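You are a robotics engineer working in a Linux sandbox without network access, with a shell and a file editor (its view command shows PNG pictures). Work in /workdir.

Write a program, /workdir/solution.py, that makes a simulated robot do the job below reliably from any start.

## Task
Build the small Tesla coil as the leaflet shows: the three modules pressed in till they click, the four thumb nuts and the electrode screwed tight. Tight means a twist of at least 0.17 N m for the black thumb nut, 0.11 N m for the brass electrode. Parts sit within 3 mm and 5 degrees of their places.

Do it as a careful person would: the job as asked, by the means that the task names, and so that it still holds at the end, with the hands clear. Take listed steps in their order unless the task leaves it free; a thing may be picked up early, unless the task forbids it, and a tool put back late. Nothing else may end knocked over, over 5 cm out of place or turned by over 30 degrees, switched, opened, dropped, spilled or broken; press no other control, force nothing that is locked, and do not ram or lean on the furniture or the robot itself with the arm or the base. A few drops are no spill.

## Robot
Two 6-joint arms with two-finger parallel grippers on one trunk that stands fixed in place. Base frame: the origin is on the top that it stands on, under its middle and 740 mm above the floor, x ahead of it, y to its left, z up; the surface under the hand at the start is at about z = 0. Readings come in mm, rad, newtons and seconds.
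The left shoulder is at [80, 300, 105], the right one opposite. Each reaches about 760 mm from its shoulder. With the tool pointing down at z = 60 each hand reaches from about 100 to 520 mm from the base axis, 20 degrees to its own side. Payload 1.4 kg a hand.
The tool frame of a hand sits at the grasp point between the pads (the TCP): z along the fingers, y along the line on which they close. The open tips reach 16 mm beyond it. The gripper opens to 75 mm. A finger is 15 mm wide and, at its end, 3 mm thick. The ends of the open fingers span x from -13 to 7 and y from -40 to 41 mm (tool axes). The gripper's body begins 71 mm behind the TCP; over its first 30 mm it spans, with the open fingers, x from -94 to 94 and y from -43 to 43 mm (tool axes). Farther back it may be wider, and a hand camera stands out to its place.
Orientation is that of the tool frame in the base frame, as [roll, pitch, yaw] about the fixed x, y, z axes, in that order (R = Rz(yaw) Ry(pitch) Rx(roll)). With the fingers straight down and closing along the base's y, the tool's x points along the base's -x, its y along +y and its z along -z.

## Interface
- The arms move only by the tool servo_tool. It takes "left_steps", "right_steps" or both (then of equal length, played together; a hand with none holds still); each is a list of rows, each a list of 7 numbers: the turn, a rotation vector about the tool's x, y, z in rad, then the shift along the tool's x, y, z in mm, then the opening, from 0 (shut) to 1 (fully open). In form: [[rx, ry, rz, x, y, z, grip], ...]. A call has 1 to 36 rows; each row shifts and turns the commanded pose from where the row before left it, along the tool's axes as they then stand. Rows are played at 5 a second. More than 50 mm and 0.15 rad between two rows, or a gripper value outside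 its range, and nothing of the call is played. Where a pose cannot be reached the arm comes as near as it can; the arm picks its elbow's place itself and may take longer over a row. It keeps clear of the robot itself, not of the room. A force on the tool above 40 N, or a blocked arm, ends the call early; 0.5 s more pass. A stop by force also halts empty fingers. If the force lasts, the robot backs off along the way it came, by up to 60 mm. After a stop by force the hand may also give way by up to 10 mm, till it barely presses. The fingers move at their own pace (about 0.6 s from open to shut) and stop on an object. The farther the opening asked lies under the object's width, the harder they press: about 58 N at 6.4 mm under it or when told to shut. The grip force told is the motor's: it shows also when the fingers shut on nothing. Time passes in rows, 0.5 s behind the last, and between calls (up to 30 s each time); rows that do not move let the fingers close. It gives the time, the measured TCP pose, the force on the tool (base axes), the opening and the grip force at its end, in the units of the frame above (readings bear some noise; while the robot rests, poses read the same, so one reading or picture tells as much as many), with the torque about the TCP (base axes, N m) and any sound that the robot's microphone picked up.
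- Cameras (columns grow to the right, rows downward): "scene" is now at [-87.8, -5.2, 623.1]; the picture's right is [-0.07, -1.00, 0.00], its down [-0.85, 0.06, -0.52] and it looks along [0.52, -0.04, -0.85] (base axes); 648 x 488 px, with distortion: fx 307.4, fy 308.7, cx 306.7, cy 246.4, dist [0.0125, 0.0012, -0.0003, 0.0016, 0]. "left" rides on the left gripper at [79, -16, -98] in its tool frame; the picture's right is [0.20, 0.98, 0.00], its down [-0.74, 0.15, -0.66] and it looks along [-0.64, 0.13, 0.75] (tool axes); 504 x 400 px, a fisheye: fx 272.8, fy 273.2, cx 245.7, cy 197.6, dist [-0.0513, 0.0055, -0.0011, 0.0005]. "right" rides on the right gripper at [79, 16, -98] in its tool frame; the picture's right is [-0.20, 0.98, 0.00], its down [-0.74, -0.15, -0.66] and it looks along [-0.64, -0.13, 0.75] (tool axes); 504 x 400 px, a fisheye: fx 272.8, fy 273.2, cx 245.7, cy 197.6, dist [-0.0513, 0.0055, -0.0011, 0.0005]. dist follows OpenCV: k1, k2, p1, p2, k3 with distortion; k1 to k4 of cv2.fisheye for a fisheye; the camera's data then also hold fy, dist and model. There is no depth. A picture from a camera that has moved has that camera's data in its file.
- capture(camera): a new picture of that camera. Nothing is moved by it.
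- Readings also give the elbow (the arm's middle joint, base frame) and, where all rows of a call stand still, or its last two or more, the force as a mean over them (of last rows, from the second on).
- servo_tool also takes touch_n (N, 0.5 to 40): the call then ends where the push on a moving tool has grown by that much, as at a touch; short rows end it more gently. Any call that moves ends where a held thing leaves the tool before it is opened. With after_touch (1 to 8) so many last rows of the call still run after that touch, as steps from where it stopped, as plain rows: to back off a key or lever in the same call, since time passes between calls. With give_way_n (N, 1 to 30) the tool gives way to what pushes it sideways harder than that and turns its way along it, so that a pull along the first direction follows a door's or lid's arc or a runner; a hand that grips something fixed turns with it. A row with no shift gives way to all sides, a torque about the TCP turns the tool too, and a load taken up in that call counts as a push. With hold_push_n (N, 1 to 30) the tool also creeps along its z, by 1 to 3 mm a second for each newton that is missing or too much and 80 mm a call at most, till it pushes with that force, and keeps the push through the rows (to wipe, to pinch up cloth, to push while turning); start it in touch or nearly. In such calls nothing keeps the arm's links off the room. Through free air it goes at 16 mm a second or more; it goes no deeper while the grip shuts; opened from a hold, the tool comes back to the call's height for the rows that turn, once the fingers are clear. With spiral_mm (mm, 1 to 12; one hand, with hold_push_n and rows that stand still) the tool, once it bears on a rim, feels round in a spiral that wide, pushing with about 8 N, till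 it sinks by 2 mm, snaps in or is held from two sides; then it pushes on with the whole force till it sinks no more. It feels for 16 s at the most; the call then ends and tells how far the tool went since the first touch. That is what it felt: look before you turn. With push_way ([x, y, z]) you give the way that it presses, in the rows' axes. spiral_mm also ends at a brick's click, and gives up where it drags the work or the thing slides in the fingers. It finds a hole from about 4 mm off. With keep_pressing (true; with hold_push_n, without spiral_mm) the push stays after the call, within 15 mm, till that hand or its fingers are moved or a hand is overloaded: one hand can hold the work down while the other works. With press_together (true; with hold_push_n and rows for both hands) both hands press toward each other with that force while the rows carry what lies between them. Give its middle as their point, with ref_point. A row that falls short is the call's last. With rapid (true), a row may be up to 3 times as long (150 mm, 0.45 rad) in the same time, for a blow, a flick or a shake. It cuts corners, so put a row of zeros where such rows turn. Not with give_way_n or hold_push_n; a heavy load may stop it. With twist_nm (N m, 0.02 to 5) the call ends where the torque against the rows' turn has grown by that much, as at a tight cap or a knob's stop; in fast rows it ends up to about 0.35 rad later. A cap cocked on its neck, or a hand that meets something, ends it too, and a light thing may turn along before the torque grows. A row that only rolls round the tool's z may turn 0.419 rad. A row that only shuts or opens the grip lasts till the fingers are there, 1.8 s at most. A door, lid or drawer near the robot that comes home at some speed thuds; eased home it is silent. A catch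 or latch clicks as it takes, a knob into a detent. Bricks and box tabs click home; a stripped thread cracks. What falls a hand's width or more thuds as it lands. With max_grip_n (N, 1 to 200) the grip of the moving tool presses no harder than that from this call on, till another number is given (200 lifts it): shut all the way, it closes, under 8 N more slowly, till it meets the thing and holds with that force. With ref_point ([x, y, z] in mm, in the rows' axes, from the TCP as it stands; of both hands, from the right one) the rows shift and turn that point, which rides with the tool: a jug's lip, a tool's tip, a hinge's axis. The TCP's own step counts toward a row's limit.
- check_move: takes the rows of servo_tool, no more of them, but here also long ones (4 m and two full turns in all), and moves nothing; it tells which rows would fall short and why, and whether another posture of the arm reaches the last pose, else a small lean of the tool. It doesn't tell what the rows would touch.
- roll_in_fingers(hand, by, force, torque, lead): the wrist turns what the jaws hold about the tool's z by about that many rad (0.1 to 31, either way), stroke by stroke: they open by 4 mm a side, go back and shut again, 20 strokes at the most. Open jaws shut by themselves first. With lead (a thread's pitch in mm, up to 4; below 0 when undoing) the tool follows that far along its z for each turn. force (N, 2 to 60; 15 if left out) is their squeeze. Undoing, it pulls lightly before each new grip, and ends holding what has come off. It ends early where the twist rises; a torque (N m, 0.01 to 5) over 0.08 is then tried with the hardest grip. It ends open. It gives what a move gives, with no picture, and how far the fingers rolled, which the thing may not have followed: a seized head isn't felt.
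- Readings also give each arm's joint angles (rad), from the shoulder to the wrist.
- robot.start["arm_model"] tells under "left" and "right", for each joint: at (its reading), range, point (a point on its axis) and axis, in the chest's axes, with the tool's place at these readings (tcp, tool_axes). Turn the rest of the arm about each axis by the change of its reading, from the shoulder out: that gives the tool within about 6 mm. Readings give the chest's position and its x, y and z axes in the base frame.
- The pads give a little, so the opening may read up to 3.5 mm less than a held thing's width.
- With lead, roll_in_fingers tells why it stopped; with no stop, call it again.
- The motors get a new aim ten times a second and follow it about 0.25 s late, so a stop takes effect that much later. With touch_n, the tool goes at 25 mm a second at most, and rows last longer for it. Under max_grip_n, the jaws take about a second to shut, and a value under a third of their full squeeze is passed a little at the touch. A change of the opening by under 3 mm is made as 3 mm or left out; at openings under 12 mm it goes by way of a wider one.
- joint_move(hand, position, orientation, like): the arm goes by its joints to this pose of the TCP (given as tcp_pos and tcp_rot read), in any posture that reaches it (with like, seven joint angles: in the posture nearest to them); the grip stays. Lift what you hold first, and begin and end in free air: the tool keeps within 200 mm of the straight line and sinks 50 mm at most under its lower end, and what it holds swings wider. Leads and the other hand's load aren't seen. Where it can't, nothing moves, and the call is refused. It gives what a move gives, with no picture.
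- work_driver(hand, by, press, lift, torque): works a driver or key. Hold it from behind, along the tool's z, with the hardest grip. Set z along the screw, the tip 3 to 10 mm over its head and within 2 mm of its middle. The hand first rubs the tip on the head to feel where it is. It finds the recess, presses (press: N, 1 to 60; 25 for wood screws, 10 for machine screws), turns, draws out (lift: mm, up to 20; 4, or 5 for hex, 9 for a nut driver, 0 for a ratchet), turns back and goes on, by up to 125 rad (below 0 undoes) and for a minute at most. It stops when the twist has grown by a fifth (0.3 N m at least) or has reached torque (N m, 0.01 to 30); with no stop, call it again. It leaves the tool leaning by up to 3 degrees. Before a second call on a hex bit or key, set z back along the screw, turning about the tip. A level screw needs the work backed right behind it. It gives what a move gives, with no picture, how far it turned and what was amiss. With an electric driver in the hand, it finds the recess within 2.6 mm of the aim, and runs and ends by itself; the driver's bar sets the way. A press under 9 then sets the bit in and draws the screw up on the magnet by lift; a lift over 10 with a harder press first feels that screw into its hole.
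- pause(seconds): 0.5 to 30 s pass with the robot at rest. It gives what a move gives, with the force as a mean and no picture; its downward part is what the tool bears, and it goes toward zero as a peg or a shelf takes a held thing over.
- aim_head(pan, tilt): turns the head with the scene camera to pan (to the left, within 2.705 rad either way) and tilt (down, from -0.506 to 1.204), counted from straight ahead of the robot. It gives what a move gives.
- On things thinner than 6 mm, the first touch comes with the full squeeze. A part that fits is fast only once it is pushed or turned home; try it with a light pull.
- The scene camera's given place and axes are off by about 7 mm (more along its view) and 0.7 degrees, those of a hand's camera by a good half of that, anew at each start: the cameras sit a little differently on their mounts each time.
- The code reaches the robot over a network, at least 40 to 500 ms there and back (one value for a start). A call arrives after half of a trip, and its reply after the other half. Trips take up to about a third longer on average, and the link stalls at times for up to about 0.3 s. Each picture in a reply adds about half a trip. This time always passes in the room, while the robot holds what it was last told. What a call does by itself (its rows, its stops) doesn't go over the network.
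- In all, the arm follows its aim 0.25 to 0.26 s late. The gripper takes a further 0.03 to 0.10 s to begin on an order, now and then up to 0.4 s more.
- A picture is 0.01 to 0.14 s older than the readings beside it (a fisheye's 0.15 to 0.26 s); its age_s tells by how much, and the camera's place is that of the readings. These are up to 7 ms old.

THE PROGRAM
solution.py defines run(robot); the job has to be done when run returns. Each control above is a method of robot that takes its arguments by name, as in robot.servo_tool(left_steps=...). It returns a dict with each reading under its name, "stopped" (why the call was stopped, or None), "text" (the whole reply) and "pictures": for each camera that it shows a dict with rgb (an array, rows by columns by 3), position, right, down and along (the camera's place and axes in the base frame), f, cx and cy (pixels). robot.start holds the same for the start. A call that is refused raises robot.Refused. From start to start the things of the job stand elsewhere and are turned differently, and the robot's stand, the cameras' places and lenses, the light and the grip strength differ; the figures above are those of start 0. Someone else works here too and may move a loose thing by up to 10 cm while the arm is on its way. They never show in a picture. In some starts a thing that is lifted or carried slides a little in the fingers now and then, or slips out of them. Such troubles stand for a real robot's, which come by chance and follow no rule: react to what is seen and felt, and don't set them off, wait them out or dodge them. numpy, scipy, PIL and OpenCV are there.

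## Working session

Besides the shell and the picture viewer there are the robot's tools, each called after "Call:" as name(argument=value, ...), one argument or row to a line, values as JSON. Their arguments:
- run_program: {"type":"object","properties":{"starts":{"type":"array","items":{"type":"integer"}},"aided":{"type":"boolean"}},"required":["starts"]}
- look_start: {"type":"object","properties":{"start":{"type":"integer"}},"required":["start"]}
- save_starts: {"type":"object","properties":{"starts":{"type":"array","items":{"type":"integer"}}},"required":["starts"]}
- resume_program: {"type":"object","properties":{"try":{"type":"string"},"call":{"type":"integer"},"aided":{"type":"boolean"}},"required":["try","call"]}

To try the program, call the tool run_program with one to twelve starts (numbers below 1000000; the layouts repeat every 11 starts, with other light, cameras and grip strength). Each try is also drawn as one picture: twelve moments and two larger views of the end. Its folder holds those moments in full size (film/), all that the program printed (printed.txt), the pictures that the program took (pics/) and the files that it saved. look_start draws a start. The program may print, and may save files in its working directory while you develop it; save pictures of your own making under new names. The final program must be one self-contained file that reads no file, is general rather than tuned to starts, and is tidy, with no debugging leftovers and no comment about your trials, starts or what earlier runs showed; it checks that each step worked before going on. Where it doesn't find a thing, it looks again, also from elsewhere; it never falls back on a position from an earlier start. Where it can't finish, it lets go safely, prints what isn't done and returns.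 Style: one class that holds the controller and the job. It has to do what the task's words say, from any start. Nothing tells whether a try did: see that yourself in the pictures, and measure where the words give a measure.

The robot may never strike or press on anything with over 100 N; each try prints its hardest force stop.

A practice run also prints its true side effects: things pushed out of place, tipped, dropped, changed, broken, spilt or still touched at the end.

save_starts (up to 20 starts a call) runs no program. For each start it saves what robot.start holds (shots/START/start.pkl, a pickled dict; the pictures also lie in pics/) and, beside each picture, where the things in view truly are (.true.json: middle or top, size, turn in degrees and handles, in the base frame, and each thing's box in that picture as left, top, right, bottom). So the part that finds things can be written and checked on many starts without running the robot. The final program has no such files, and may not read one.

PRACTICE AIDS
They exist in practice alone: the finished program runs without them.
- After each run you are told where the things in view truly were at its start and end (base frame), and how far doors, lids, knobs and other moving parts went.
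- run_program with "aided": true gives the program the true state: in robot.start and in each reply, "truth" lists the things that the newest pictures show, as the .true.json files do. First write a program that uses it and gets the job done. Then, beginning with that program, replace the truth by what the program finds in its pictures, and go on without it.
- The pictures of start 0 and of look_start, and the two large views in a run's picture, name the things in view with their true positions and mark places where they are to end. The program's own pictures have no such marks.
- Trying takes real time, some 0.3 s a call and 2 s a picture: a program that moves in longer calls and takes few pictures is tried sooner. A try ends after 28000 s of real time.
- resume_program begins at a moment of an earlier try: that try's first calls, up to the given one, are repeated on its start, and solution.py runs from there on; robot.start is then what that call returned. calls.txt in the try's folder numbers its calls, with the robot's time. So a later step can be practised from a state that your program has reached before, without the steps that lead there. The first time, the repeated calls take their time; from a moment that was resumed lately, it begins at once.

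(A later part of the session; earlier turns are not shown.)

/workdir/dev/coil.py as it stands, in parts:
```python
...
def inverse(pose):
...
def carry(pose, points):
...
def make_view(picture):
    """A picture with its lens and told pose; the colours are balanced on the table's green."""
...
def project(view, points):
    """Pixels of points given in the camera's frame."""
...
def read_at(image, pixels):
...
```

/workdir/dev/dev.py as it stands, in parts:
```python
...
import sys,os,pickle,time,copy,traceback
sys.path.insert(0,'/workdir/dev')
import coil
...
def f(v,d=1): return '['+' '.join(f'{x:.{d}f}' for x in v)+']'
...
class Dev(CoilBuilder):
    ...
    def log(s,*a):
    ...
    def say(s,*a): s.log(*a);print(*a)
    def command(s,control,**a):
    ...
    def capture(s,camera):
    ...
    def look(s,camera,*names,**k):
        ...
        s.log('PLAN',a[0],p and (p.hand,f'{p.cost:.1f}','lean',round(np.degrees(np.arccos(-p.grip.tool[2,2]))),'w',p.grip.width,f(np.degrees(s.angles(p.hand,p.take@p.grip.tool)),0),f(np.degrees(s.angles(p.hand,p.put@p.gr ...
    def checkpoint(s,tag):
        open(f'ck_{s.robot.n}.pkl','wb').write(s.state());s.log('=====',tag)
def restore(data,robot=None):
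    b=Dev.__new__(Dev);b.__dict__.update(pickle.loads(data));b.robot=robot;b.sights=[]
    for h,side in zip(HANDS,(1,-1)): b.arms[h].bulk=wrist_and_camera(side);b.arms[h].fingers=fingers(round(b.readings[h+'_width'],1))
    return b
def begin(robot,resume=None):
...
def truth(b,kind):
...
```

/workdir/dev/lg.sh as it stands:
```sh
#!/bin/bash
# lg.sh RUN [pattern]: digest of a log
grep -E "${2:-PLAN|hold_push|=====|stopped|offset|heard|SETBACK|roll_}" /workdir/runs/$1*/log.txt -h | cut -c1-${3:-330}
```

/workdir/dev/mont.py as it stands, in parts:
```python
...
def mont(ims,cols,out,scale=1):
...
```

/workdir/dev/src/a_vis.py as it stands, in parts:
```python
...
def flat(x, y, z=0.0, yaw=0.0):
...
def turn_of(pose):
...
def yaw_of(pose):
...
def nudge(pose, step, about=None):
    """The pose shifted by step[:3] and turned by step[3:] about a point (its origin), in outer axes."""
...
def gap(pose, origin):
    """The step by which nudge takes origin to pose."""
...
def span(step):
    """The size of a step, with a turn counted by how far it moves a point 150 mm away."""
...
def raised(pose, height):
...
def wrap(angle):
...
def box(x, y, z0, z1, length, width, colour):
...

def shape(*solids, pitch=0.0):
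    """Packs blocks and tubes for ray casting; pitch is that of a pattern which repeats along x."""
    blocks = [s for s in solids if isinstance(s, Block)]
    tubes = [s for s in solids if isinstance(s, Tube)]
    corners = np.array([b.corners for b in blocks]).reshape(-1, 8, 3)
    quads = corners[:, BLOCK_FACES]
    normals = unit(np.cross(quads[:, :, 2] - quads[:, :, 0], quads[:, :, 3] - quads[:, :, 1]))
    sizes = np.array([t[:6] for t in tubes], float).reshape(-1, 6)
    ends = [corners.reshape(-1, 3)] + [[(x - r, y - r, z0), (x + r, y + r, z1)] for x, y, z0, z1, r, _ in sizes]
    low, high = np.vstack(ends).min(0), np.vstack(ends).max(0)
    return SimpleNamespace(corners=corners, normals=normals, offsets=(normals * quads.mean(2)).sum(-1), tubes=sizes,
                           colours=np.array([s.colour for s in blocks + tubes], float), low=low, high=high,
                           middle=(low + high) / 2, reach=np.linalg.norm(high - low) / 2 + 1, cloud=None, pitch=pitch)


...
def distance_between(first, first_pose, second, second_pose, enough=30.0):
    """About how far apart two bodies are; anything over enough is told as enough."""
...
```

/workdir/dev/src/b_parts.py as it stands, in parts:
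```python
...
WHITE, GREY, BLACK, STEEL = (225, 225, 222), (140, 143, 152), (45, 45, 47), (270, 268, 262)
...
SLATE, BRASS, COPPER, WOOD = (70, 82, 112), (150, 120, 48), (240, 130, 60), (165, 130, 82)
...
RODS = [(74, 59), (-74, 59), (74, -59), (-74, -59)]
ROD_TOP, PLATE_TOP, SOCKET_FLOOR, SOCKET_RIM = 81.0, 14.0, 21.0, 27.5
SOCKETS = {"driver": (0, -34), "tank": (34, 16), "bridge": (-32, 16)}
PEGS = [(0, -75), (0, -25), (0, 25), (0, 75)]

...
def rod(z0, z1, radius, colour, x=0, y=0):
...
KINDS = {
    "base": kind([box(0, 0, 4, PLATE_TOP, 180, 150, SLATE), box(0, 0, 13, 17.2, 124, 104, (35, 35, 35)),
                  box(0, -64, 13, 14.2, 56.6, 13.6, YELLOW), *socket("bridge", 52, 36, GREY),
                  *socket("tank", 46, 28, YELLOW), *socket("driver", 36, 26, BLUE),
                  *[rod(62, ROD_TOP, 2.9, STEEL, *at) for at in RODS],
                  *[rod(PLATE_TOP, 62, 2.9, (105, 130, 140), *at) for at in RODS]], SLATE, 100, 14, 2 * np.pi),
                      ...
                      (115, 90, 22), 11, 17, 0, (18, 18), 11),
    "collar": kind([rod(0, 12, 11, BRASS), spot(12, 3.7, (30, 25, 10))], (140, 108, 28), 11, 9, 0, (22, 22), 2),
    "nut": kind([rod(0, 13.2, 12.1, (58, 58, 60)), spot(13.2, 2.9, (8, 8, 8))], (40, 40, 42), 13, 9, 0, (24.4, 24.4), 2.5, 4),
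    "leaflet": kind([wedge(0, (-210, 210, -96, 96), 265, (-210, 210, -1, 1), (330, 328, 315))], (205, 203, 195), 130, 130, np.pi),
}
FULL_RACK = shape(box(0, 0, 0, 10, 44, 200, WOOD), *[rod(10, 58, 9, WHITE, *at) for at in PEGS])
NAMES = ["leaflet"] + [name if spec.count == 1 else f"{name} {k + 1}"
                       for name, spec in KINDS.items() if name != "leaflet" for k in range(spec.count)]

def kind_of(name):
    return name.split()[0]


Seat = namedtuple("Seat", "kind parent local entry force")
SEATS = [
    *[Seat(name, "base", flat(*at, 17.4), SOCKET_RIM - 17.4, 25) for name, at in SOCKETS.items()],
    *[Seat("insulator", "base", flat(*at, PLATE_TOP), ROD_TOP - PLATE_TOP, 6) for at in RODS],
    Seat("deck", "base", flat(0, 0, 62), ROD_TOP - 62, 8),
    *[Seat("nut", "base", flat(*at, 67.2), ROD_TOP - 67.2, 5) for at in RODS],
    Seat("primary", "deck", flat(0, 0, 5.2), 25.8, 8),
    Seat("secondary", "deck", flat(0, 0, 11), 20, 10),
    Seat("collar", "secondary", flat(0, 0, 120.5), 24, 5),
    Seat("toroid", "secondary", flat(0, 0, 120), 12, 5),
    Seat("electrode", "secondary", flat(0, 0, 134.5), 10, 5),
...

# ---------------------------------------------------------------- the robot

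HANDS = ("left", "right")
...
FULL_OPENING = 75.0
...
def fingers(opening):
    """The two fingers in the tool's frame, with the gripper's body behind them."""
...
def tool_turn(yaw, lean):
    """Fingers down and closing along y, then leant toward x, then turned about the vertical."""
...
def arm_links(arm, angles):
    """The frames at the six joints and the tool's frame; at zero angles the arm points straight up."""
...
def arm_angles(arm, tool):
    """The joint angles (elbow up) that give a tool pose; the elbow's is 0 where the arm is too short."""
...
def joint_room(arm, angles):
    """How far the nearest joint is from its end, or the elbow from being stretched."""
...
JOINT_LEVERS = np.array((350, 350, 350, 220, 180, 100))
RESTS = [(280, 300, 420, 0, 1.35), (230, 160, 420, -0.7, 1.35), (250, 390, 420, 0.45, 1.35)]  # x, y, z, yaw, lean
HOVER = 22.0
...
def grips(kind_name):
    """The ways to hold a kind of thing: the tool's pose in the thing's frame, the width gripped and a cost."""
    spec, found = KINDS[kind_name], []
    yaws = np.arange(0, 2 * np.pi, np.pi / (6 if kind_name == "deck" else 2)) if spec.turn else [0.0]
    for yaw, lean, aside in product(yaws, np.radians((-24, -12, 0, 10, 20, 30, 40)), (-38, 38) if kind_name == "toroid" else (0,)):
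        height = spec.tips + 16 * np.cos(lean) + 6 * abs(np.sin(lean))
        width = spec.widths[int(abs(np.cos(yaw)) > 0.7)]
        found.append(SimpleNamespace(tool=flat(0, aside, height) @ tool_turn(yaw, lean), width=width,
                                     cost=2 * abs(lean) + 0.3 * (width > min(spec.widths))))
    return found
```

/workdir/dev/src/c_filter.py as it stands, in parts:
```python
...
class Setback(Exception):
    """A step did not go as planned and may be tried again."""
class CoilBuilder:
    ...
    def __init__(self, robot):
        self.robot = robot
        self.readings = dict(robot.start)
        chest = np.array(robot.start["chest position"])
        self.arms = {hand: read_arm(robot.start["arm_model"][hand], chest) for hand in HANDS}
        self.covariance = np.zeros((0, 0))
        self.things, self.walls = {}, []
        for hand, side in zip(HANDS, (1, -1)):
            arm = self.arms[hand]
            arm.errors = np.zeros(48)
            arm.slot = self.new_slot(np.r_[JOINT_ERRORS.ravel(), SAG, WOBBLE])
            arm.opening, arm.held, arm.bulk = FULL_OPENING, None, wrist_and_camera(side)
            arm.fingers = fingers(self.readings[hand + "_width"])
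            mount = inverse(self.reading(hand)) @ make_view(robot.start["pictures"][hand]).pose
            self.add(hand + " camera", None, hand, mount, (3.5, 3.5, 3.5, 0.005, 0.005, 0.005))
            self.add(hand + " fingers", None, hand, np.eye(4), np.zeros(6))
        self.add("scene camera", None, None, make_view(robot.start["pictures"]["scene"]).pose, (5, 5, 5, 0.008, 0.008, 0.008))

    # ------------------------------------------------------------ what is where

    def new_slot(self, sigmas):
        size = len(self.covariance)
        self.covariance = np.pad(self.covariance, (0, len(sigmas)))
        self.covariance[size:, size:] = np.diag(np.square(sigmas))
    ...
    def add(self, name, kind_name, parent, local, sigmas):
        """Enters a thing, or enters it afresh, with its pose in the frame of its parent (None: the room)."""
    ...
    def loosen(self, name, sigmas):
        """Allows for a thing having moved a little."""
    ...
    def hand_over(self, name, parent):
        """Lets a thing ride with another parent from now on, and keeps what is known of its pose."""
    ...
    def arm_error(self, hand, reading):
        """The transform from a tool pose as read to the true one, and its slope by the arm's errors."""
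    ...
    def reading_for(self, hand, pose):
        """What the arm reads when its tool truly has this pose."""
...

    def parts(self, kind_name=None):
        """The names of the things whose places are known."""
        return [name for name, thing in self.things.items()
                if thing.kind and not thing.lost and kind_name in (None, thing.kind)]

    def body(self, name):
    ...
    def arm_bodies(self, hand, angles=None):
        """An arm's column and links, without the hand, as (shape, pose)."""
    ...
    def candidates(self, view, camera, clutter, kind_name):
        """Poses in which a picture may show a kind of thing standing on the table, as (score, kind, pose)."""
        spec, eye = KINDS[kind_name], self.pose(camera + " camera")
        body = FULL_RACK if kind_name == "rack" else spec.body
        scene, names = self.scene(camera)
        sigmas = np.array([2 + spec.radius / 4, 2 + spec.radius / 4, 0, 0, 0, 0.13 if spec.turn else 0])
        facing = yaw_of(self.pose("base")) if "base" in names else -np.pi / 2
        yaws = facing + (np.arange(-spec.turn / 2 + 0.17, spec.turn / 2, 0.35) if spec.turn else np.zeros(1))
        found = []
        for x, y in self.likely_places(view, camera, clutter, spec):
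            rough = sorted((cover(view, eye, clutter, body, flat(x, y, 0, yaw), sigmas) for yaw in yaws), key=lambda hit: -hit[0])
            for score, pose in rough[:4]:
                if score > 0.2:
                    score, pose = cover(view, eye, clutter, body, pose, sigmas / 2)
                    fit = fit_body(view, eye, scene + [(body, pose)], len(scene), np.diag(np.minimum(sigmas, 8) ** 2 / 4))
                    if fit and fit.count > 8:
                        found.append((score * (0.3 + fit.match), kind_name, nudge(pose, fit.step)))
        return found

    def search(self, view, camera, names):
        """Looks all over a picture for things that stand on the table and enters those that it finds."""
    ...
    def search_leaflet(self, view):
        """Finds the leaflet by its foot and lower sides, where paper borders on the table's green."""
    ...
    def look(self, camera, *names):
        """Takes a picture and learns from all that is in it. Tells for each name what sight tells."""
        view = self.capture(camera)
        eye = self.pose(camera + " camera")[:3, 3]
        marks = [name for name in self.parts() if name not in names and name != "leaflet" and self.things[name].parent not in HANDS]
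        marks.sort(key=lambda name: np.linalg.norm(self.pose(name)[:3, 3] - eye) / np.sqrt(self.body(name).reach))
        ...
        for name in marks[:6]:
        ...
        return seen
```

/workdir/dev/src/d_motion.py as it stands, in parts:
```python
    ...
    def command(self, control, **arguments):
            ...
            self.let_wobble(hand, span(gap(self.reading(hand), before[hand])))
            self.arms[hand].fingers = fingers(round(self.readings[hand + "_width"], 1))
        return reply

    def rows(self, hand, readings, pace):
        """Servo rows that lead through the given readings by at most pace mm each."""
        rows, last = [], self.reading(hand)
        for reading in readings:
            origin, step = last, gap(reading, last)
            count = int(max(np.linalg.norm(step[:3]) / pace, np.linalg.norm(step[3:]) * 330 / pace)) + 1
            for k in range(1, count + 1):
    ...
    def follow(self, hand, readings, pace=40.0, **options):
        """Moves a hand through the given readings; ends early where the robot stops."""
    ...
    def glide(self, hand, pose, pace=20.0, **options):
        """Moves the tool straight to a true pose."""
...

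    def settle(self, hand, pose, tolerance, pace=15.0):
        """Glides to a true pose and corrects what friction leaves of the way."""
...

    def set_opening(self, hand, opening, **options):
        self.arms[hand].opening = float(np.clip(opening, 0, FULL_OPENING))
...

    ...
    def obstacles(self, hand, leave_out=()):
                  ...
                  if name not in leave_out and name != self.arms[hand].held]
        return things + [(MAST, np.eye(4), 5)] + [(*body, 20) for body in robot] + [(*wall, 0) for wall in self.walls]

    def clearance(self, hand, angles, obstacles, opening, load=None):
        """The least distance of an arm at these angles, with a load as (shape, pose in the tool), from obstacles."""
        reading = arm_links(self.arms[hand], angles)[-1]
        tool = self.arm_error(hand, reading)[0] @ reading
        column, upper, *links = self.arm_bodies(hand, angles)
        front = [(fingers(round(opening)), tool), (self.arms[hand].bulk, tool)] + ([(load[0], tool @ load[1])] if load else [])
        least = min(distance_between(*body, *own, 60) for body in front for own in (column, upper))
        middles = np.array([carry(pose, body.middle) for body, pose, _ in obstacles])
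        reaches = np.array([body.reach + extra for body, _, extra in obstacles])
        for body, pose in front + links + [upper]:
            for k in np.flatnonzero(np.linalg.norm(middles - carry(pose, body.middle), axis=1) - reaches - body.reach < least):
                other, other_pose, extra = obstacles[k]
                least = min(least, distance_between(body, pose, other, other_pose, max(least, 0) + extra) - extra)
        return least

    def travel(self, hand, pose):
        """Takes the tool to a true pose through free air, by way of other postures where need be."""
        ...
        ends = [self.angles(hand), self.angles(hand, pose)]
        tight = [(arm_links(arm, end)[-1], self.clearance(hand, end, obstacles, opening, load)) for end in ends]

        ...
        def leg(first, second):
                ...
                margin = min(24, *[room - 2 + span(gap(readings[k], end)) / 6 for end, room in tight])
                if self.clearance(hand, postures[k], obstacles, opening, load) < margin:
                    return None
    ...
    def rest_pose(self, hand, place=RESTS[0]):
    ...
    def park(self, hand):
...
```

Call:
resume_program(
  try="016_start1",
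  call=220,
  aided=true,
)

```text
start 1: the program ran to its end; ended at 524 s after 56 calls; force stops 0; side effects: coil nut4 is still touched; picture: runs/018_start1/film.png
truly, at the start (base frame, mm): coil base middle [253.0, -181.0, 41.0], turned -91.0 degrees; white insulator middle [257.0, 40.0, 34.0], turned -85.0 degrees; white insulator middle [307.0, 44.0, 34.0], turned -85.0 degrees; white insulator middle [357.0, 49.0, 34.0], turned -85.0 degrees; white insulator middle [407.0, 54.0, 34.0], turned -85.0 degrees; brown deck plate middle [260.0, -390.0, 16.0], turned -90.0 degrees; red primary coil middle [304.0, -563.0, 17.0], turned -62.0 degrees; slim secondary coil middle [420.0, -213.0, 72.0], turned -111.0 degrees; brass collar middle [139.0, -490.0, 6.0], turned -106.0 degrees; small toroid middle [465.0, -326.0, 14.0], turned -53.0 degrees; finned bridge module middle [101.0, -78.0, 17.0], turned -71.0 degrees; yellow tank capacitor middle [260.0, -41.0, 17.0], turned -108.0 degrees; blue driver module middle [312.0, -24.0, 13.0], turned -78.0 degrees; black thumb nut middle [376.0, 184.0, 7.0], turned 172.0 degrees; black thumb nut middle [374.0, 111.0, 7.0], turned -162.0 degrees; black thumb nut middle [331.0, 161.0, 7.0], turned -175.0 degrees
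truly, at the end (base frame, mm): coil base middle [253.0, -181.0, 41.0], turned -91.0 degrees; white insulator middle [192.0, -254.0, 38.0], turned -120.0 degrees; white insulator middle [196.0, -105.0, 38.0], turned -73.0 degrees; brown deck plate middle [253.0, -181.0, 78.0], turned -92.0 degrees; red primary coil middle [304.0, -563.0, 17.0], turned -62.0 degrees; slim secondary coil middle [420.0, -213.0, 72.0], turned -111.0 degrees; brass collar middle [139.0, -490.0, 6.0], turned -106.0 degrees; small toroid middle [465.0, -326.0, 14.0], turned -53.0 degrees; black thumb nut middle [376.0, 184.0, 7.0], turned 172.0 degrees; black thumb nut middle [374.0, 111.0, 7.0], turned -162.0 degrees; black thumb nut middle [331.0, 161.0, 7.0], turned -175.0 degrees; black thumb nut middle [314.0, -108.0, 73.0], turned 107.0 degrees; insulator rack middle [332.0, 47.0, 11.0], turned -85.0 degrees; coil leaflet middle [575.0, 10.0, 133.0], turned -90.0 degrees
nut est [-0.1 0.0 0.3] deck [-0.3 -0.1 -0.1]
touch [-0.6 -0.3 17.6] [0.34, 0.91, 3.43]
touch [-0.7 -0.5 17.7]
[0.0 -0.0 21.3] 120.0
223 0.15 0 |220 0.27 -1 |217 0.29 0 |213 0.32 -1 |210 0.3 1 |207 0.39 2 |204 0.47 1 |201 0.53 -0 | nut 98.0 [0.6 1.0 21.5]
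open 97.0
198 0.27 -1 |197 0.37 -0 |196 0.52 0 |194 0.5 0 | nut 95.0 [0.8 1.1 22.0]
pressing
192 0.52 11 |191 0.55 10 |189 0.53 7 |187 0.5 13 |186 0.47 9 |184 0.44 9 | nut 92.0 [1.8 0.8 20.2]
180 0.18 0 |179 0.31 0 |178 0.4 -0 |176 0.29 1 | nut 91.0 [-0.6 1.0 21.6]
back
174 -0.2 0 |175 -0.42 4 |177 -0.48 0 |179 -0.53 0 |182 -0.41 0 |184 -0.38 2 |187 -0.36 2 |189 -0.4 -1 |192 -0.35 2 |194 -0.34 0 | nut 107.0 [-1.2 -0.8 22.2]
```

```bash
cd /workdir
python3 - <<'EOF'
import cv2,pickle,numpy as np,sys
sys.path.insert(0,'/workdir/dev')
from coil import *
from mont import mont
ims=[]
for s in range(11):
    D=pickle.load(open(f'/workdir/runs/004_start{s}/log.pkl','rb'));q=D['shots'][1];v=make_view(q['pic'])
    xs,ys=np.arange(800,-150,-5.),np.arange(900,-900,-5.)
    g=np.stack([*np.meshgrid(xs,ys,indexing='ij'),np.zeros((len(xs),len(ys)))],-1)
    im=np.uint8(np.clip(read_at(v.rgb,project(v,carry(inverse(v.pose),g))),0,255))[...,::-1].copy()
    im=cv2.resize(im,None,fx=1.6,fy=1.6)
    for y in range(-800,801,200): cv2.line(im,(int((900-y)*.32),0),(int((900-y)*.32),400),(0,0,255) if y else (255,0,0),1)
    for x in range(0,801,200): cv2.line(im,(0,int((800-x)*.32)),(600,int((800-x)*.32)),(0,0,255),1)
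    cv2.putText(im,str(s),(3,16),0,.6,(0,255,255),2);ims.append(im)
mont(ims,3,'/workdir/v/a.png')
EOF
```

```text
(no output)
```

View /workdir/v/a.png

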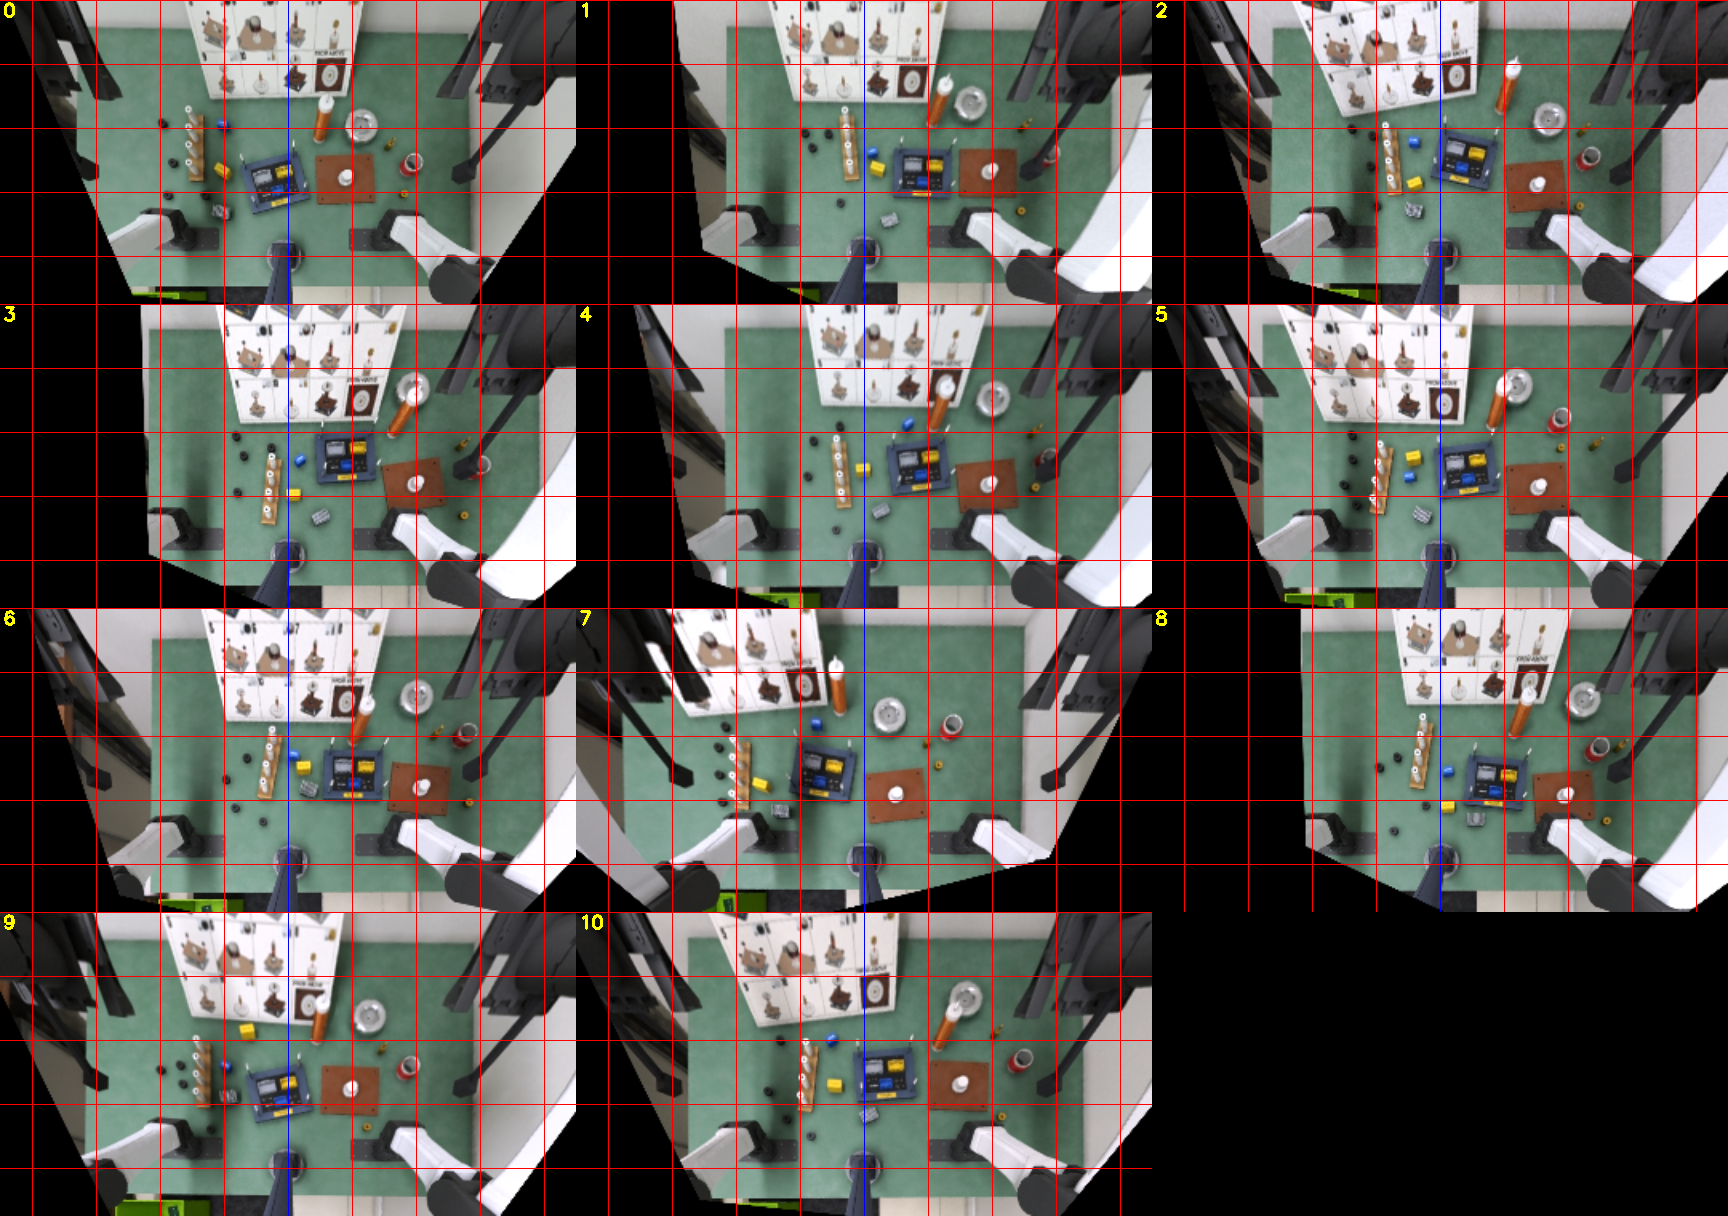

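```bash
cd /workdir; python3 - <<'EOF'
p='/workdir/dev/src/a_vis.py';s=open(p).read()
s=s.replace('''def shape(*solids, pitch=0.0):''','''def placed(solid, pose):
    """A solid of an upright body, in the frame in which that body has this pose."""
    if isinstance(solid, Block):
        return solid._replace(corners=carry(pose, solid.corners))
    x, y, z = carry(pose, (solid.x, solid.y, 0))
    return solid._replace(x=x, y=y, z0=solid.z0 + z, z1=solid.z1 + z)


def shape(*solids, pitch=0.0):''')
s=s.replace("cloud=None, pitch=pitch)","cloud=None, pitch=pitch,\n                           solids=solids)")
open(p,'w').write(s)

p='/workdir/dev/src/b_parts.py';s=open(p).read()
s=s.replace('''FULL_RACK = shape(box(0, 0, 0, 10, 44, 200, WOOD), *[rod(10, 58, 9, WHITE, *at) for at in PEGS])
''','')
s=s.replace("(24.4, 24.4), 2.5, 4)","(24.4, 24.4), 3.5, 4)").replace("(22, 22), 2)","(22, 22), 1.5)")
s=s.replace("spec.tips + 16 * np.cos(lean)","spec.tips + 17.5 * np.cos(lean)")
s=s.replace("(250, 390, 420, 0.45, 1.35)","(250, 345, 420, 0.2, 1.35)")
a=s.index("Seat = namedtuple");b=s.index("# ---------------------------------------------------------------- the robot")
s=s[:a]+'''# A seat: where a kind of thing goes on its parent; how far over it the foot meets the parent; how far over it the
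# thing rests before it is screwed down, and the twist to which that is done.
Seat = namedtuple("Seat", "kind parent local entry thread twist", defaults=(0.0, 0.0))
SEATS = [
    *[Seat(name, "base", flat(*at, 17.6), 10) for name, at in SOCKETS.items()],
    *[Seat("insulator", "base", flat(*at, PLATE_TOP), ROD_TOP - PLATE_TOP) for at in RODS],
    Seat("deck", "base", flat(0, 0, 62), ROD_TOP - 62),
    *[Seat("nut", "base", flat(*at, 67), ROD_TOP - 67, 6, 0.34) for at in RODS],
    Seat("primary", "deck", flat(0, 0, 5.2), 25.8),
    Seat("secondary", "deck", flat(0, 0, 11), 20),
    Seat("collar", "secondary", flat(0, 0, 120.5), 24),
    Seat("toroid", "secondary", flat(0, 0, 120), 12),
    Seat("electrode", "secondary", flat(0, 0, 134.5), 10, 6, 0.22),
]

'''+s[b:]
open(p,'w').write(s)

p='/workdir/dev/src/c_filter.py';s=open(p).read()
s=s.replace("self.things, self.walls = {}, []","self.things, self.filled, self.barred = {}, {}, []")
s=s.replace('''(5, 5, 5, 0.008, 0.008, 0.008))
''','''(5, 5, 5, 0.008, 0.008, 0.008))
        for name in NAMES:
            self.add(name, kind_of(name), None, np.eye(4), np.zeros(6))
            self.things[name].lost = True
        for k, peg in enumerate(PEGS):
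            self.add(f"insulator {k + 1}", "insulator", "rack", flat(*peg, 10), (0.4, 0.4, 0.1, 0.004, 0.004, 0))
''')
s=s.replace('''    def parts(self, kind_name=None):
        """The names of the things whose places are known."""
        return [name for name, thing in self.things.items()
                if thing.kind and not thing.lost and kind_name in (None, thing.kind)]
''','''    def bottom(self, name):
        """The thing on the table or in a hand on which this one stands, or itself."""
        parent = self.things[name].parent
        return self.bottom(parent) if parent in NAMES else name

    def parts(self, kind_name=None):
        """The names of the things whose places are known."""
        return [name for name in NAMES if kind_name in (None, kind_of(name))
                and not self.things[name].lost and not self.things[self.bottom(name)].lost]

    def pile(self, name):
        """The solids of a thing and of all that stands on it."""
        above = [other for other, thing in self.things.items() if thing.parent == name and not thing.lost]
        return [*self.body(name).solids] + [placed(solid, self.things[other].local) for other in above for solid in self.pile(other)]
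''')
s=s.replace('''        body = FULL_RACK if kind_name == "rack" else spec.body
''','''        body = shape(*self.pile(kind_name)) if kind_name in ("rack", "base") else spec.body
''')
s=s.replace("self.things[name].parent not in HANDS]","self.things[name].parent not in HANDS and name != \"bridge\"]")
open(p,'w').write(s)

p='/workdir/dev/src/d_motion.py';s=open(p).read()
s=s.replace(" + [(*wall, 0) for wall in self.walls]","")
s=s.replace('''            self.arms[hand].fingers = fingers(round(self.readings[hand + "_width"], 1))
        return reply
''','''            self.arms[hand].fingers = fingers(round(self.readings[hand + "_width"], 1))
            name = self.arms[hand].held
            if name and self.readings[hand + "_width"] < min(KINDS[kind_of(name)].widths) / 2:
                self.arms[hand].held = None
                self.hand_over(name, None)
                self.things[name].lost = True
                raise Setback(f"the {name} slipped out of the fingers")
        return reply
''')
a=s.index("    def settle(");b=s.index("    def set_opening(")
s=s[:a]+'''    def settle(self, hand, pose, tolerance, **options):
        """Glides to a true pose and corrects what friction leaves of the way."""
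        for _ in range(3):
            if span(gap(pose, self.pose(hand)) * (1, 1, 0.4, 0.3, 0.3, 0.3)) < tolerance:
                return
            reply = self.glide(hand, pose, 15.0, **options)
            if reply["stopped"]:
                raise Setback(f"the {hand} hand met something")
            if any("out of reach" in key for key in reply) and span(gap(pose, self.pose(hand))) > 4:
                self.barred.append((hand, self.angles(hand, pose)))
                raise Setback(f"the {hand} hand cannot reach there")

'''+s[b:]
a=s.index("    def clearance(");b=s.index("    def travel(")
s=s[:a]+'''    def clearance(self, hand, angles, obstacles, opening, load=None):
        """The least distances of an arm at these angles from anything and from itself; a load is (shape, pose in the tool)."""
        reading = arm_links(self.arms[hand], angles)[-1]
        tool = self.arm_error(hand, reading)[0] @ reading
        column, upper, *links = self.arm_bodies(hand, angles)
        front = [(fingers(round(opening)), tool), (self.arms[hand].bulk, tool)] + ([(load[0], tool @ load[1])] if load else [])
        least = from_itself = min(distance_between(*body, *own, 60) for body in front for own in (column, upper))
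        middles = np.array([carry(pose, body.middle) for body, pose, _ in obstacles])
        reaches = np.array([body.reach + extra for body, _, extra in obstacles])
        for body, pose in front + links + [upper]:
            for k in np.flatnonzero(np.linalg.norm(middles - carry(pose, body.middle), axis=1) - reaches - body.reach < least):
                other, other_pose, extra = obstacles[k]
                least = min(least, distance_between(body, pose, other, other_pose, max(least, 0) + extra) - extra)
        return least, from_itself

'''+s[b:]
s=s.replace("self.clearance(hand, end, obstacles, opening, load)) for","self.clearance(hand, end, obstacles, opening, load)[0]) for").replace("opening, load) < margin","opening, load)[0] < margin")
open(p,'w').write(s)
EOF
cat > dev/src/e_job.py <<'EOF'

    # ------------------------------------------------------------ finding the kit

    def raise_hands(self):
        """Lifts both hands from where they start to where they hide little."""
        rows = {}
        for hand in HANDS:
            start = self.reading(hand)
            up = flat(*start[:3, 3] + (0, 0, 70)) @ tool_turn(0, 0.35)
            way = [raised(start, 15), up, self.rest_pose(hand, (280, 300, 300, 0, 0.8)), self.rest_pose(hand)]
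            rows[hand + "_steps"] = self.rows(hand, way, 35.0)
        longest = max(map(len, rows.values()))
        self.command("servo_tool", **{key: steps + [[0.0] * 6 + [1.0]] * (longest - len(steps)) for key, steps in rows.items()})

    def missing(self):
        return [name for name in NAMES if self.things[name].lost]

    def search_missing(self, view, camera):
        """Seeks in a picture all that has no known place."""
        if "leaflet" in self.missing():
            self.search_leaflet(view)
        for kinds in (("base", "deck", "rack"), ("toroid", "secondary", "primary"), (*SOCKETS, "insulator", "electrode", "collar", "nut")):
            names = [name for name in self.missing() if kind_of(name) in kinds]
            if names:
                self.search(view, camera, names)

    def survey(self):
        """Finds all things with the head's camera, moving the hands out of its way where some stay hidden."""
        for hand in HANDS:
            self.park(hand)
        for place in RESTS + RESTS[:1]:
            for hand in HANDS:
                if span(gap(self.rest_pose(hand, place), self.pose(hand))) > 60:
                    self.follow(hand, [self.rest_pose(hand, place)], 35.0)
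            self.search_missing(self.capture("scene"), "scene")
            if not self.missing():
                break

    def confirm(self, hand, name, *others):
        """Looks at a thing; one that is not where it was is given up as lost, with all that it stood on."""
        if self.look(hand, name, *others)[name] is False:
            self.things[self.bottom(name)].lost = True
            raise Setback(f"the {name} is not where it was")

    def doubt(self, name, distance):
        """Allows for a thing having been pushed over the table."""
        name = self.bottom(name)
        turn = distance / (30 + self.body(name).reach) if KINDS[kind_of(name)].turn else 0
        self.loosen(name, (distance, distance, 0, 0, 0, turn))

    # ------------------------------------------------------------ choosing hands and grips

    def holds(self, hand, grip, poses, rise):
        """Those of a thing's poses at which a hand's joints allow this grip, as (cost, pose), cheapest first."""
        arm, found = self.arms[hand], []
        for pose in poses:
            tool = pose @ grip.tool
            if tool[2, 2] < -0.4 and joint_room(arm, arm_angles(arm, tool)) > -0.1:
                low, high = (self.angles(hand, raised(tool, height)) for height in (0, rise))
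                room = min(joint_room(arm, low), joint_room(arm, high))
                if room > 0.03 and all(other != hand or np.abs(low - angles).max() > 0.15 for other, angles in self.barred):
                    found.append((0.03 / room + 0.15 * abs(low[5]) + 0.5 * abs(low[4]), pose))
        return sorted(found, key=lambda hold: hold[0])

    def best_hold(self, hand, name, grip, holds, rise):
        """The cheapest of the holds that leaves room for the hand on its way down."""
        obstacles, best = self.obstacles(hand, [name]), (np.inf, None)
        for cost, pose in holds:
            if cost >= best[0]:
                break
            rooms = np.full(2, np.inf)
            for height in (0, rise / 2, rise):
                if rooms[0] > 1:
                    angles = self.angles(hand, raised(pose @ grip.tool, height))
                    rooms = np.minimum(rooms, self.clearance(hand, angles, obstacles, grip.width + 16))
            cost += 3 / rooms[0] + max(20 - rooms[1], 0) / 5 if rooms[0] > 1 else np.inf
            if cost < best[0]:
                best = (cost, pose)
        return best

    def plan(self, name, source, goal, entry):
        """The best hand and grip to take a thing from one pose to another, or None."""
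        spec = KINDS[kind_of(name)]
        rises = (spec.body.high[2] - spec.tips + HOVER, entry + HOVER)
        options, best = [], None
        for hand, grip in product(HANDS, grips(kind_of(name))):
            takes = self.holds(hand, grip, alike(name, source), rises[0])
            puts = self.holds(hand, grip, alike(name, goal), rises[1]) if takes else []
            if puts:
                options.append((grip.cost + takes[0][0] + puts[0][0], hand, grip, takes, puts))
        for least, hand, grip, takes, puts in sorted(options, key=lambda option: option[0]):
            if best and least >= best.cost:
                break
            put = self.best_hold(hand, name, grip, puts, rises[1])
            take = self.best_hold(hand, name, grip, takes, rises[0]) if put[0] < np.inf else put
            if grip.cost + take[0] + put[0] < (best.cost if best else np.inf):
                best = SimpleNamespace(cost=grip.cost + take[0] + put[0], name=name, hand=hand, grip=grip, take=take[1],
                                       put=put[1], rise=rises[0])
        return best

    def free_places(self, name, yaw):
        """Places on the table where there is room to set a thing down, as (room, pose)."""
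        others = [(self.body(other), self.pose(other)) for other in self.parts() if other != name]
        others += [self.arm_bodies(hand)[0] for hand in HANDS]
        poses = [flat(x, y, 0, yaw) for x, y in product(range(140, 440, 30), range(-360, 361, 30))]
        rooms = [min(distance_between(self.body(name), pose, *other, 60) for other in others) for pose in poses]
        return [(room, pose) for room, pose in zip(rooms, poses) if room > 20]

    def stopover(self, name, seat):
        """A place on the table from which a thing can be taken to its seat, and the plan to get it there."""
        goal, source = self.seat_pose(seat), self.pose(name)

        def awkward(place):
            room, pose = place
            reaches = [[np.linalg.norm(at[:2, 3] - self.arms[hand].foot[:2]) for at in (source, goal, pose)] for hand in HANDS]
            strain = sum(max(abs(min(reaches, key=lambda reach: reach[end])[2] - 270), 80) for end in (0, 1))
            return strain + 2000 / room + np.linalg.norm(pose[:3, 3] - source[:3, 3]) / 10

        best = (np.inf, None, None)
        for tried, (_, pose) in enumerate(sorted(self.free_places(name, yaw_of(goal)), key=awkward)[:30]):
            first = self.plan(name, source, pose, 0)
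            second = first and self.plan(name, pose, goal, seat.entry)
            if second and first.cost + second.cost < best[0]:
                best = (first.cost + second.cost, Seat(seat.kind, None, pose, 0), first)
            if best[0] < 3 + tried / 2:
                break
        return best[1:]

    # ------------------------------------------------------------ taking and placing

    def take(self, plan):
        """Goes to a thing, looking on the way down, grips it and lifts it."""
        name, hand, grip, arm = plan.name, plan.hand, plan.grip, self.arms[plan.hand]

        def aim(height):
            return raised(spun_like(name, self.pose(name), plan.take) @ grip.tool, height)

        self.park(HANDS[hand == "left"])
        arm.opening = min(grip.width + 22, FULL_OPENING)
        self.travel(hand, aim(plan.rise))
        for height, tolerance, doubt in ((plan.rise - HOVER + 8, 2.5, 3.0), (0, 1.8, 1.0), (0, 1.2, 0.5)):
            self.doubt(name, doubt)
            self.confirm(hand, name)
            self.settle(hand, aim(height), tolerance, touch_n=15)
        thing = self.things[name]
        thing.local = thing.local @ inverse(self.pose(name)) @ spun_like(name, self.pose(name), plan.take)
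        self.set_opening(hand, 0, max_grip_n=200)
        if abs(self.readings[hand + "_width"] - grip.width + 1.5) > 4:
            self.things[self.bottom(name)].lost = True
            raise Setback(f"the fingers missed the {name}")
        arm.held = name
        self.hand_over(name, hand)
        self.centre_in_fingers(name, grip)
        self.glide(hand, raised(self.pose(hand), plan.rise))

    def centre_in_fingers(self, name, grip):
        """The pads have pushed a thing to their middle and turned it parallel to them."""
        thing = self.things[name]
        step = gap(inverse(grip.tool), thing.local)
        thing.local = nudge(thing.local, step * (0, 0, 0, 1, 0, 1), np.zeros(3))
        thing.local[1, 3] = inverse(grip.tool)[1, 3]
        self.loosen(name, (0.4, 0.6, 0.4, 0.005, 0.01, 0.005))

    def seat_pose(self, seat):
        return self.pose(seat.parent) @ seat.local

    def offset(self, name, seat):
        """Where a thing's foot is from its seat, in the seat's axes."""
        return (inverse(self.seat_pose(seat)) @ self.pose(name))[:3, 3]

    def over_seat(self, name, seat, model, height):
        """The tool's pose that holds a thing so far over the mouth of its seat."""
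        pose = spun_like(name, self.seat_pose(seat), model)
        return pose @ flat(0, 0, seat.entry + height) @ inverse(self.things[name].local)

    def line_up(self, hand, seat, model):
        """Brings the held thing by sight from over its seat to just short of it."""
        name = self.arms[hand].held
        for height, tolerance, doubt in ((8, 2.0, 1.0), (3, 1.0, 0.3), (3, 0.9, 0.2)):
            self.loosen(name, doubt * np.array((1, 0.3, 1, 0.003, 0.02, 0.003)))
            if seat.parent:
                self.doubt(seat.parent, doubt)
                self.confirm(hand, seat.parent, name)
            else:
                self.look(hand, name)
            self.settle(hand, self.over_seat(name, seat, model, height), tolerance)

    def press(self, hand, force, rows=3, **options):
        """Pushes straight down with a force."""
        way = [float(v) for v in -self.pose(hand)[2, :3]]
        still = [[0.0] * 6 + [self.arms[hand].opening / FULL_OPENING]] * rows
        return self.command("servo_tool", **{hand + "_steps": still}, hold_push_n=force, push_way=way, **options)

    def ease(self, hand):
        """Takes the strain out of an arm that bears on something: a stop at a touch sets its aim to where it is."""
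        self.glide(hand, raised(self.pose(hand), -3), 1.0, touch_n=0.5)

    def lower(self, hand, seat):
        """Lowers the held thing onto its seat, feeling round where it lands on the rim. Tells whether it got there."""
        name, clicks = self.arms[hand].held, seat.kind in SOCKETS

        def height():
            return self.offset(name, seat)[2] - seat.thread

        for _ in range(3):
            before = height()
            if before > 2.5:
                self.press(hand, 4, min(int(before / 3) + 5, 36))
            if height() > before - 3:
                break
        heard = ""
        if seat.parent and height() > (4.0 if clicks else 2.5):
            reply = self.press(hand, 28 if clicks else 10, spiral_mm=3)
            heard = reply.get("heard") or ""
            if not reply["stopped"]:
                self.ease(hand)
        if clicks and "snap" not in heard and height() < 4.5:
            heard = self.press(hand, 30, 10).get("heard") or ""
            self.press(hand, 1, 5)
        return "snap" in heard if clicks else height() < 2.5

    def let_go(self, hand, seat, grip, rise):
        """Leaves the held thing on its seat and lifts the hand."""
        name, self.arms[hand].held = self.arms[hand].held, None
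        if seat.parent:
            local = spun_like(name, seat.local, inverse(self.pose(seat.parent)) @ self.pose(name)) @ flat(0, 0, seat.thread)
            self.add(name, seat.kind, seat.parent, local, (0.3, 0.3, 1.5, 0.004, 0.004, 0.004))
        else:
            pose = self.pose(name)
            self.add(name, seat.kind, None, flat(*pose[:2, 3], 0, yaw_of(pose)), (2, 2, 0.1, 0.001, 0.001, 0.03))
        self.set_opening(hand, grip.width + 14)
        self.glide(hand, raised(self.pose(hand), rise))
        self.look(hand, name)

    def carry_out(self, plan, seat):
        """Takes a thing to a seat or a place on the table."""
        hand = plan.hand
        self.take(plan)
        self.travel(hand, self.over_seat(plan.name, seat, plan.put, HOVER))
        for _ in range(4):
            self.line_up(hand, seat, plan.put)
            if self.lower(hand, seat):
                return self.let_go(hand, seat, plan.grip, plan.rise)
            self.glide(hand, self.over_seat(plan.name, seat, plan.put, 15))
        raise Setback(f"the {plan.name} does not go in")

    def fill(self, step):
        """Puts a thing on the seat of a step, by way of the table where no one hand can do it."""
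        seat = SEATS[step]
        while step not in self.filled:
            loose = [name for name in self.parts(seat.kind) if name not in self.filled.values()]
            if not loose or seat.parent not in self.parts():
                raise Setback(f"the {seat.parent if loose else seat.kind} is not to be seen")
            loose.sort(key=lambda name: np.linalg.norm(self.offset(name, seat)))
            plan = next(filter(None, (self.plan(name, self.pose(name), self.seat_pose(seat), seat.entry) for name in loose)), None)
            place, plan = (seat, plan) if plan else self.stopover(loose[0], seat)
            if not plan:
                raise Setback(f"no hand can take the {loose[0]} to its place")
            self.carry_out(plan, place)
            if place is seat:
                self.filled[step] = plan.name
EOF
cat > dev/src/f_screw.py <<'EOF'

    # ------------------------------------------------------------ screwing

    def plan_strokes(self, name, seat):
        """The hand, the grip and the longest run of spins through which it can turn a thing on its seat."""
        pose, spins, options = self.seat_pose(seat), np.arange(2 * np.pi, -2 * np.pi, -np.pi / 24), []

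        def longest(free):
            runs = [[k for k, _ in run] for good, run in groupby(enumerate(free), lambda entry: entry[1]) if good]
            return max(runs, key=len, default=[])

        for hand, grip in product(HANDS, grips(seat.kind)):
            ends = [[self.angles(hand, pose @ flat(0, 0, height, spin) @ grip.tool) for height in (0, 10)] for spin in spins[:48]] * 2
            run = longest([min(joint_room(self.arms[hand], angles) for angles in pair) > 0.06 for pair in ends])
            options.append((len(run) / (1 + grip.cost), hand, grip, run, ends))
        best = SimpleNamespace(worth=0)
        for most, hand, grip, run, ends in sorted(options, key=lambda option: -option[0]):
            if most > best.worth:
                obstacles = [(body, at, extra * 0.5) for body, at, extra in self.obstacles(hand, [name])]
                rooms = [self.clearance(hand, ends[k][0], obstacles, grip.width + 12) for k in run]
                run = [run[k] for k in longest([least > 0 and own > 15 for least, own in rooms])]
                if len(run) / (1 + grip.cost) > best.worth:
                    best = SimpleNamespace(worth=len(run) / (1 + grip.cost), hand=hand, grip=grip, spins=spins[run])
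        if best.worth < 2:
            raise Setback(f"no hand can turn the {name}")
        return best

    def screw(self, step):
        """Turns the thing on a seat down its thread, stroke by stroke, till it holds against the seat's twist."""
        seat, name = SEATS[step], self.filled[step]
        plan = self.plan_strokes(name, seat)
        hand, grip, (first, last), thing = plan.hand, plan.grip, plan.spins[[0, -1]], self.things[name]

        def aim(spin, above=0.0):
            return self.seat_pose(seat) @ flat(0, 0, max(self.offset(name, seat)[2], 0) + above, spin) @ grip.tool

        def spin_now():
            spin = yaw_of(inverse(self.seat_pose(seat)) @ self.pose(hand) @ inverse(grip.tool))
            return (first + last) / 2 + wrap(spin - (first + last) / 2)

        def sweep(spin, stride, **options):
            spins = np.linspace(spin_now(), spin, int(abs(spin - spin_now()) / stride) + 2)[1:]
            return self.follow(hand, [self.reading_for(hand, aim(s)) for s in spins], 140.0, rapid=True, **options)

        self.park(HANDS[hand == "left"])
        self.arms[hand].opening = grip.width + 14
        rise = self.body(name).high[2] - KINDS[seat.kind].tips + 10
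        self.travel(hand, aim(first, rise))
        self.confirm(hand, name)
        self.settle(hand, aim(first), 1.5, touch_n=15)
        turned, snug = 0.0, False
        while turned < 2 * np.pi * (seat.thread + 3) / PITCH:
            self.loosen(name, (0.1, 0.1, 0.3, 0, 0, 0))
            self.look(hand, name)
            self.settle(hand, aim(spin_now()), 1.8)
            self.set_opening(hand, 0, max_grip_n=200 if snug else 25)
            start = spin_now()
            if snug:
                reply = sweep(max(start - 0.7, last), 0.03, twist_nm=seat.twist)
                self.twist = -reply[hand + "_moment"][2]
            else:
                reply = sweep(last, 0.3, twist_nm=0.6 * seat.twist)
            turned += start - spin_now()
            thing.local[2, 3] = max(thing.local[2, 3] - (start - spin_now()) * PITCH / (2 * np.pi), seat.local[2, 3])
            self.set_opening(hand, grip.width + 14)
            stiff = "torque" in (reply["stopped"] or "")
            if snug and stiff and reply[hand + "_moment"][2] > 0.75 * seat.twist and self.offset(name, seat)[2] < 2:
                self.glide(hand, aim(spin_now(), rise))
                return
            snug = stiff
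            if spin_now() - last < (0.75 if snug else 0.3 * (first - last)):
                sweep(first, 0.4)
        raise Setback(f"the {name} does not get tight")

    # ------------------------------------------------------------ the job

    def recover(self):
        """Frees the hands after a setback and looks for what is lost."""
        for hand, arm in self.arms.items():
            if arm.held:
                raise RuntimeError("holding")
            if self.pose(hand)[2, 3] < 300:
                if arm.opening == 0:
                    self.set_opening(hand, self.readings[hand + "_width"] + 14)
                self.glide(hand, raised(self.pose(hand), 25))
        if self.missing():
            self.survey()

    def persist(self, action, step):
        """Does one step of the job, with some fresh attempts after setbacks. Tells whether it is done."""
        for attempt in range(5):
            try:
                if attempt:
                    self.recover()
                action(step)
                return True
            except Setback as setback:
                self.report(f"Setback: {setback}.")
        return False

    def report(self, text):
        print(text)

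    def build(self):
        self.raise_hands()
        self.survey()
        for step, seat in enumerate(SEATS):
            if not self.persist(self.fill, step) or seat.twist and not self.persist(self.screw, step):
                break
        for hand in HANDS:
            self.park(hand)
EOF
python3 - <<'EOF'
p='/workdir/dev/src/b_parts.py';s=open(p).read()
s=s.replace('''def kind_of(name):
    return name.split()[0]
''','''def kind_of(name):
    return name.split()[0]


def alike(name, pose):
    """The poses in which a thing looks as it does in this one."""
    return [pose @ flat(0, 0, 0, spin) for spin in np.arange(0, 6.28, KINDS[kind_of(name)].turn or np.pi / 12)]


def spun_like(name, pose, model):
    """Of all poses in which a thing looks as it does in this one, that nearest to the model."""
    turn, spin = KINDS[kind_of(name)].turn, yaw_of(inverse(pose) @ model)
    return pose @ flat(0, 0, 0, turn * round(spin / turn) if turn else spin)
''')
s=s.replace("PEGS = [","PITCH = 1.0\nPEGS = [")
s=s.replace('yaws = np.arange(0, 2 * np.pi, np.pi / (6 if kind_name == "deck" else 2)) if spec.turn','yaws = np.arange(0, np.pi, np.pi / (6 if kind_name == "deck" else 2)) if spec.turn')
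open(p,'w').write(s)
p='/workdir/dev/dev.py';s=open(p).read()
s=s.replace("    def checkpoint(s,tag):","""    def report(s,text): s.say(text)
    def lower(s,hand,seat):
        n=s.arms[hand].held;o=f(s.offset(n,seat));r=super().lower(hand,seat);s.log('LOWER',n,o,'->',f(s.offset(n,seat)),'tilt',f(np.degrees(turn_of(inverse(s.seat_pose(seat))@spun_like(n,s.pose(n),s.seat_pose(seat))))),r);return r
    def plan_strokes(s,*a):
        p=super().plan_strokes(*a);s.log('STROKES',a[0],p.hand,'lean',round(np.degrees(np.arccos(-p.grip.tool[2,2]))),f(np.degrees(p.spins[[0,-1]]),0));return p
    def persist(s,action,step):
        r=super().persist(action,step);n=s.filled.get(step);tr=''
        if n and s.robot.truth: tr=sorted(truth(s,kind_of(n)),key=lambda t:np.linalg.norm(t[0][:2]-s.pose(n)[:2,3]))[:1]
        s.checkpoint(f"{action.__name__} {step} {n} {r} {f(s.offset(n,SEATS[step])) if n else ''} {tr}");return r
    def checkpoint(s,tag):""")
s=s.replace("    for h,side in zip(HANDS,(1,-1)): b.arms[h].bulk","    b.__dict__.setdefault('filled',{});b.__dict__.setdefault('barred',[])\n    for h,side in zip(HANDS,(1,-1)): b.arms[h].bulk")
open(p,'w').write(s)
EOF
sed -i 's/PLAN|hold_push|=====|stopped|offset|heard|SETBACK|roll_/PLAN|STROKES|LOWER|=====|Setback|Error/' dev/lg.sh
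python3 dev/build.py
cat > solution.py <<'EOF'
import sys; sys.path.insert(0,'/workdir/dev')
from dev import *
def run(robot):
    b=begin(robot,('010_start1',149))
    for n,s in zip(['driver','tank','bridge']+[f'insulator {k}' for k in (1,2,3,4)]+['deck'],SEATS):
        b.add(n,s.kind,'base',s.local,(.2,.2,.3,.002,.002,.002))
    for step in range(12,17):
        if not b.persist(b.fill,step): break
EOF
```

```text
(no output)
```

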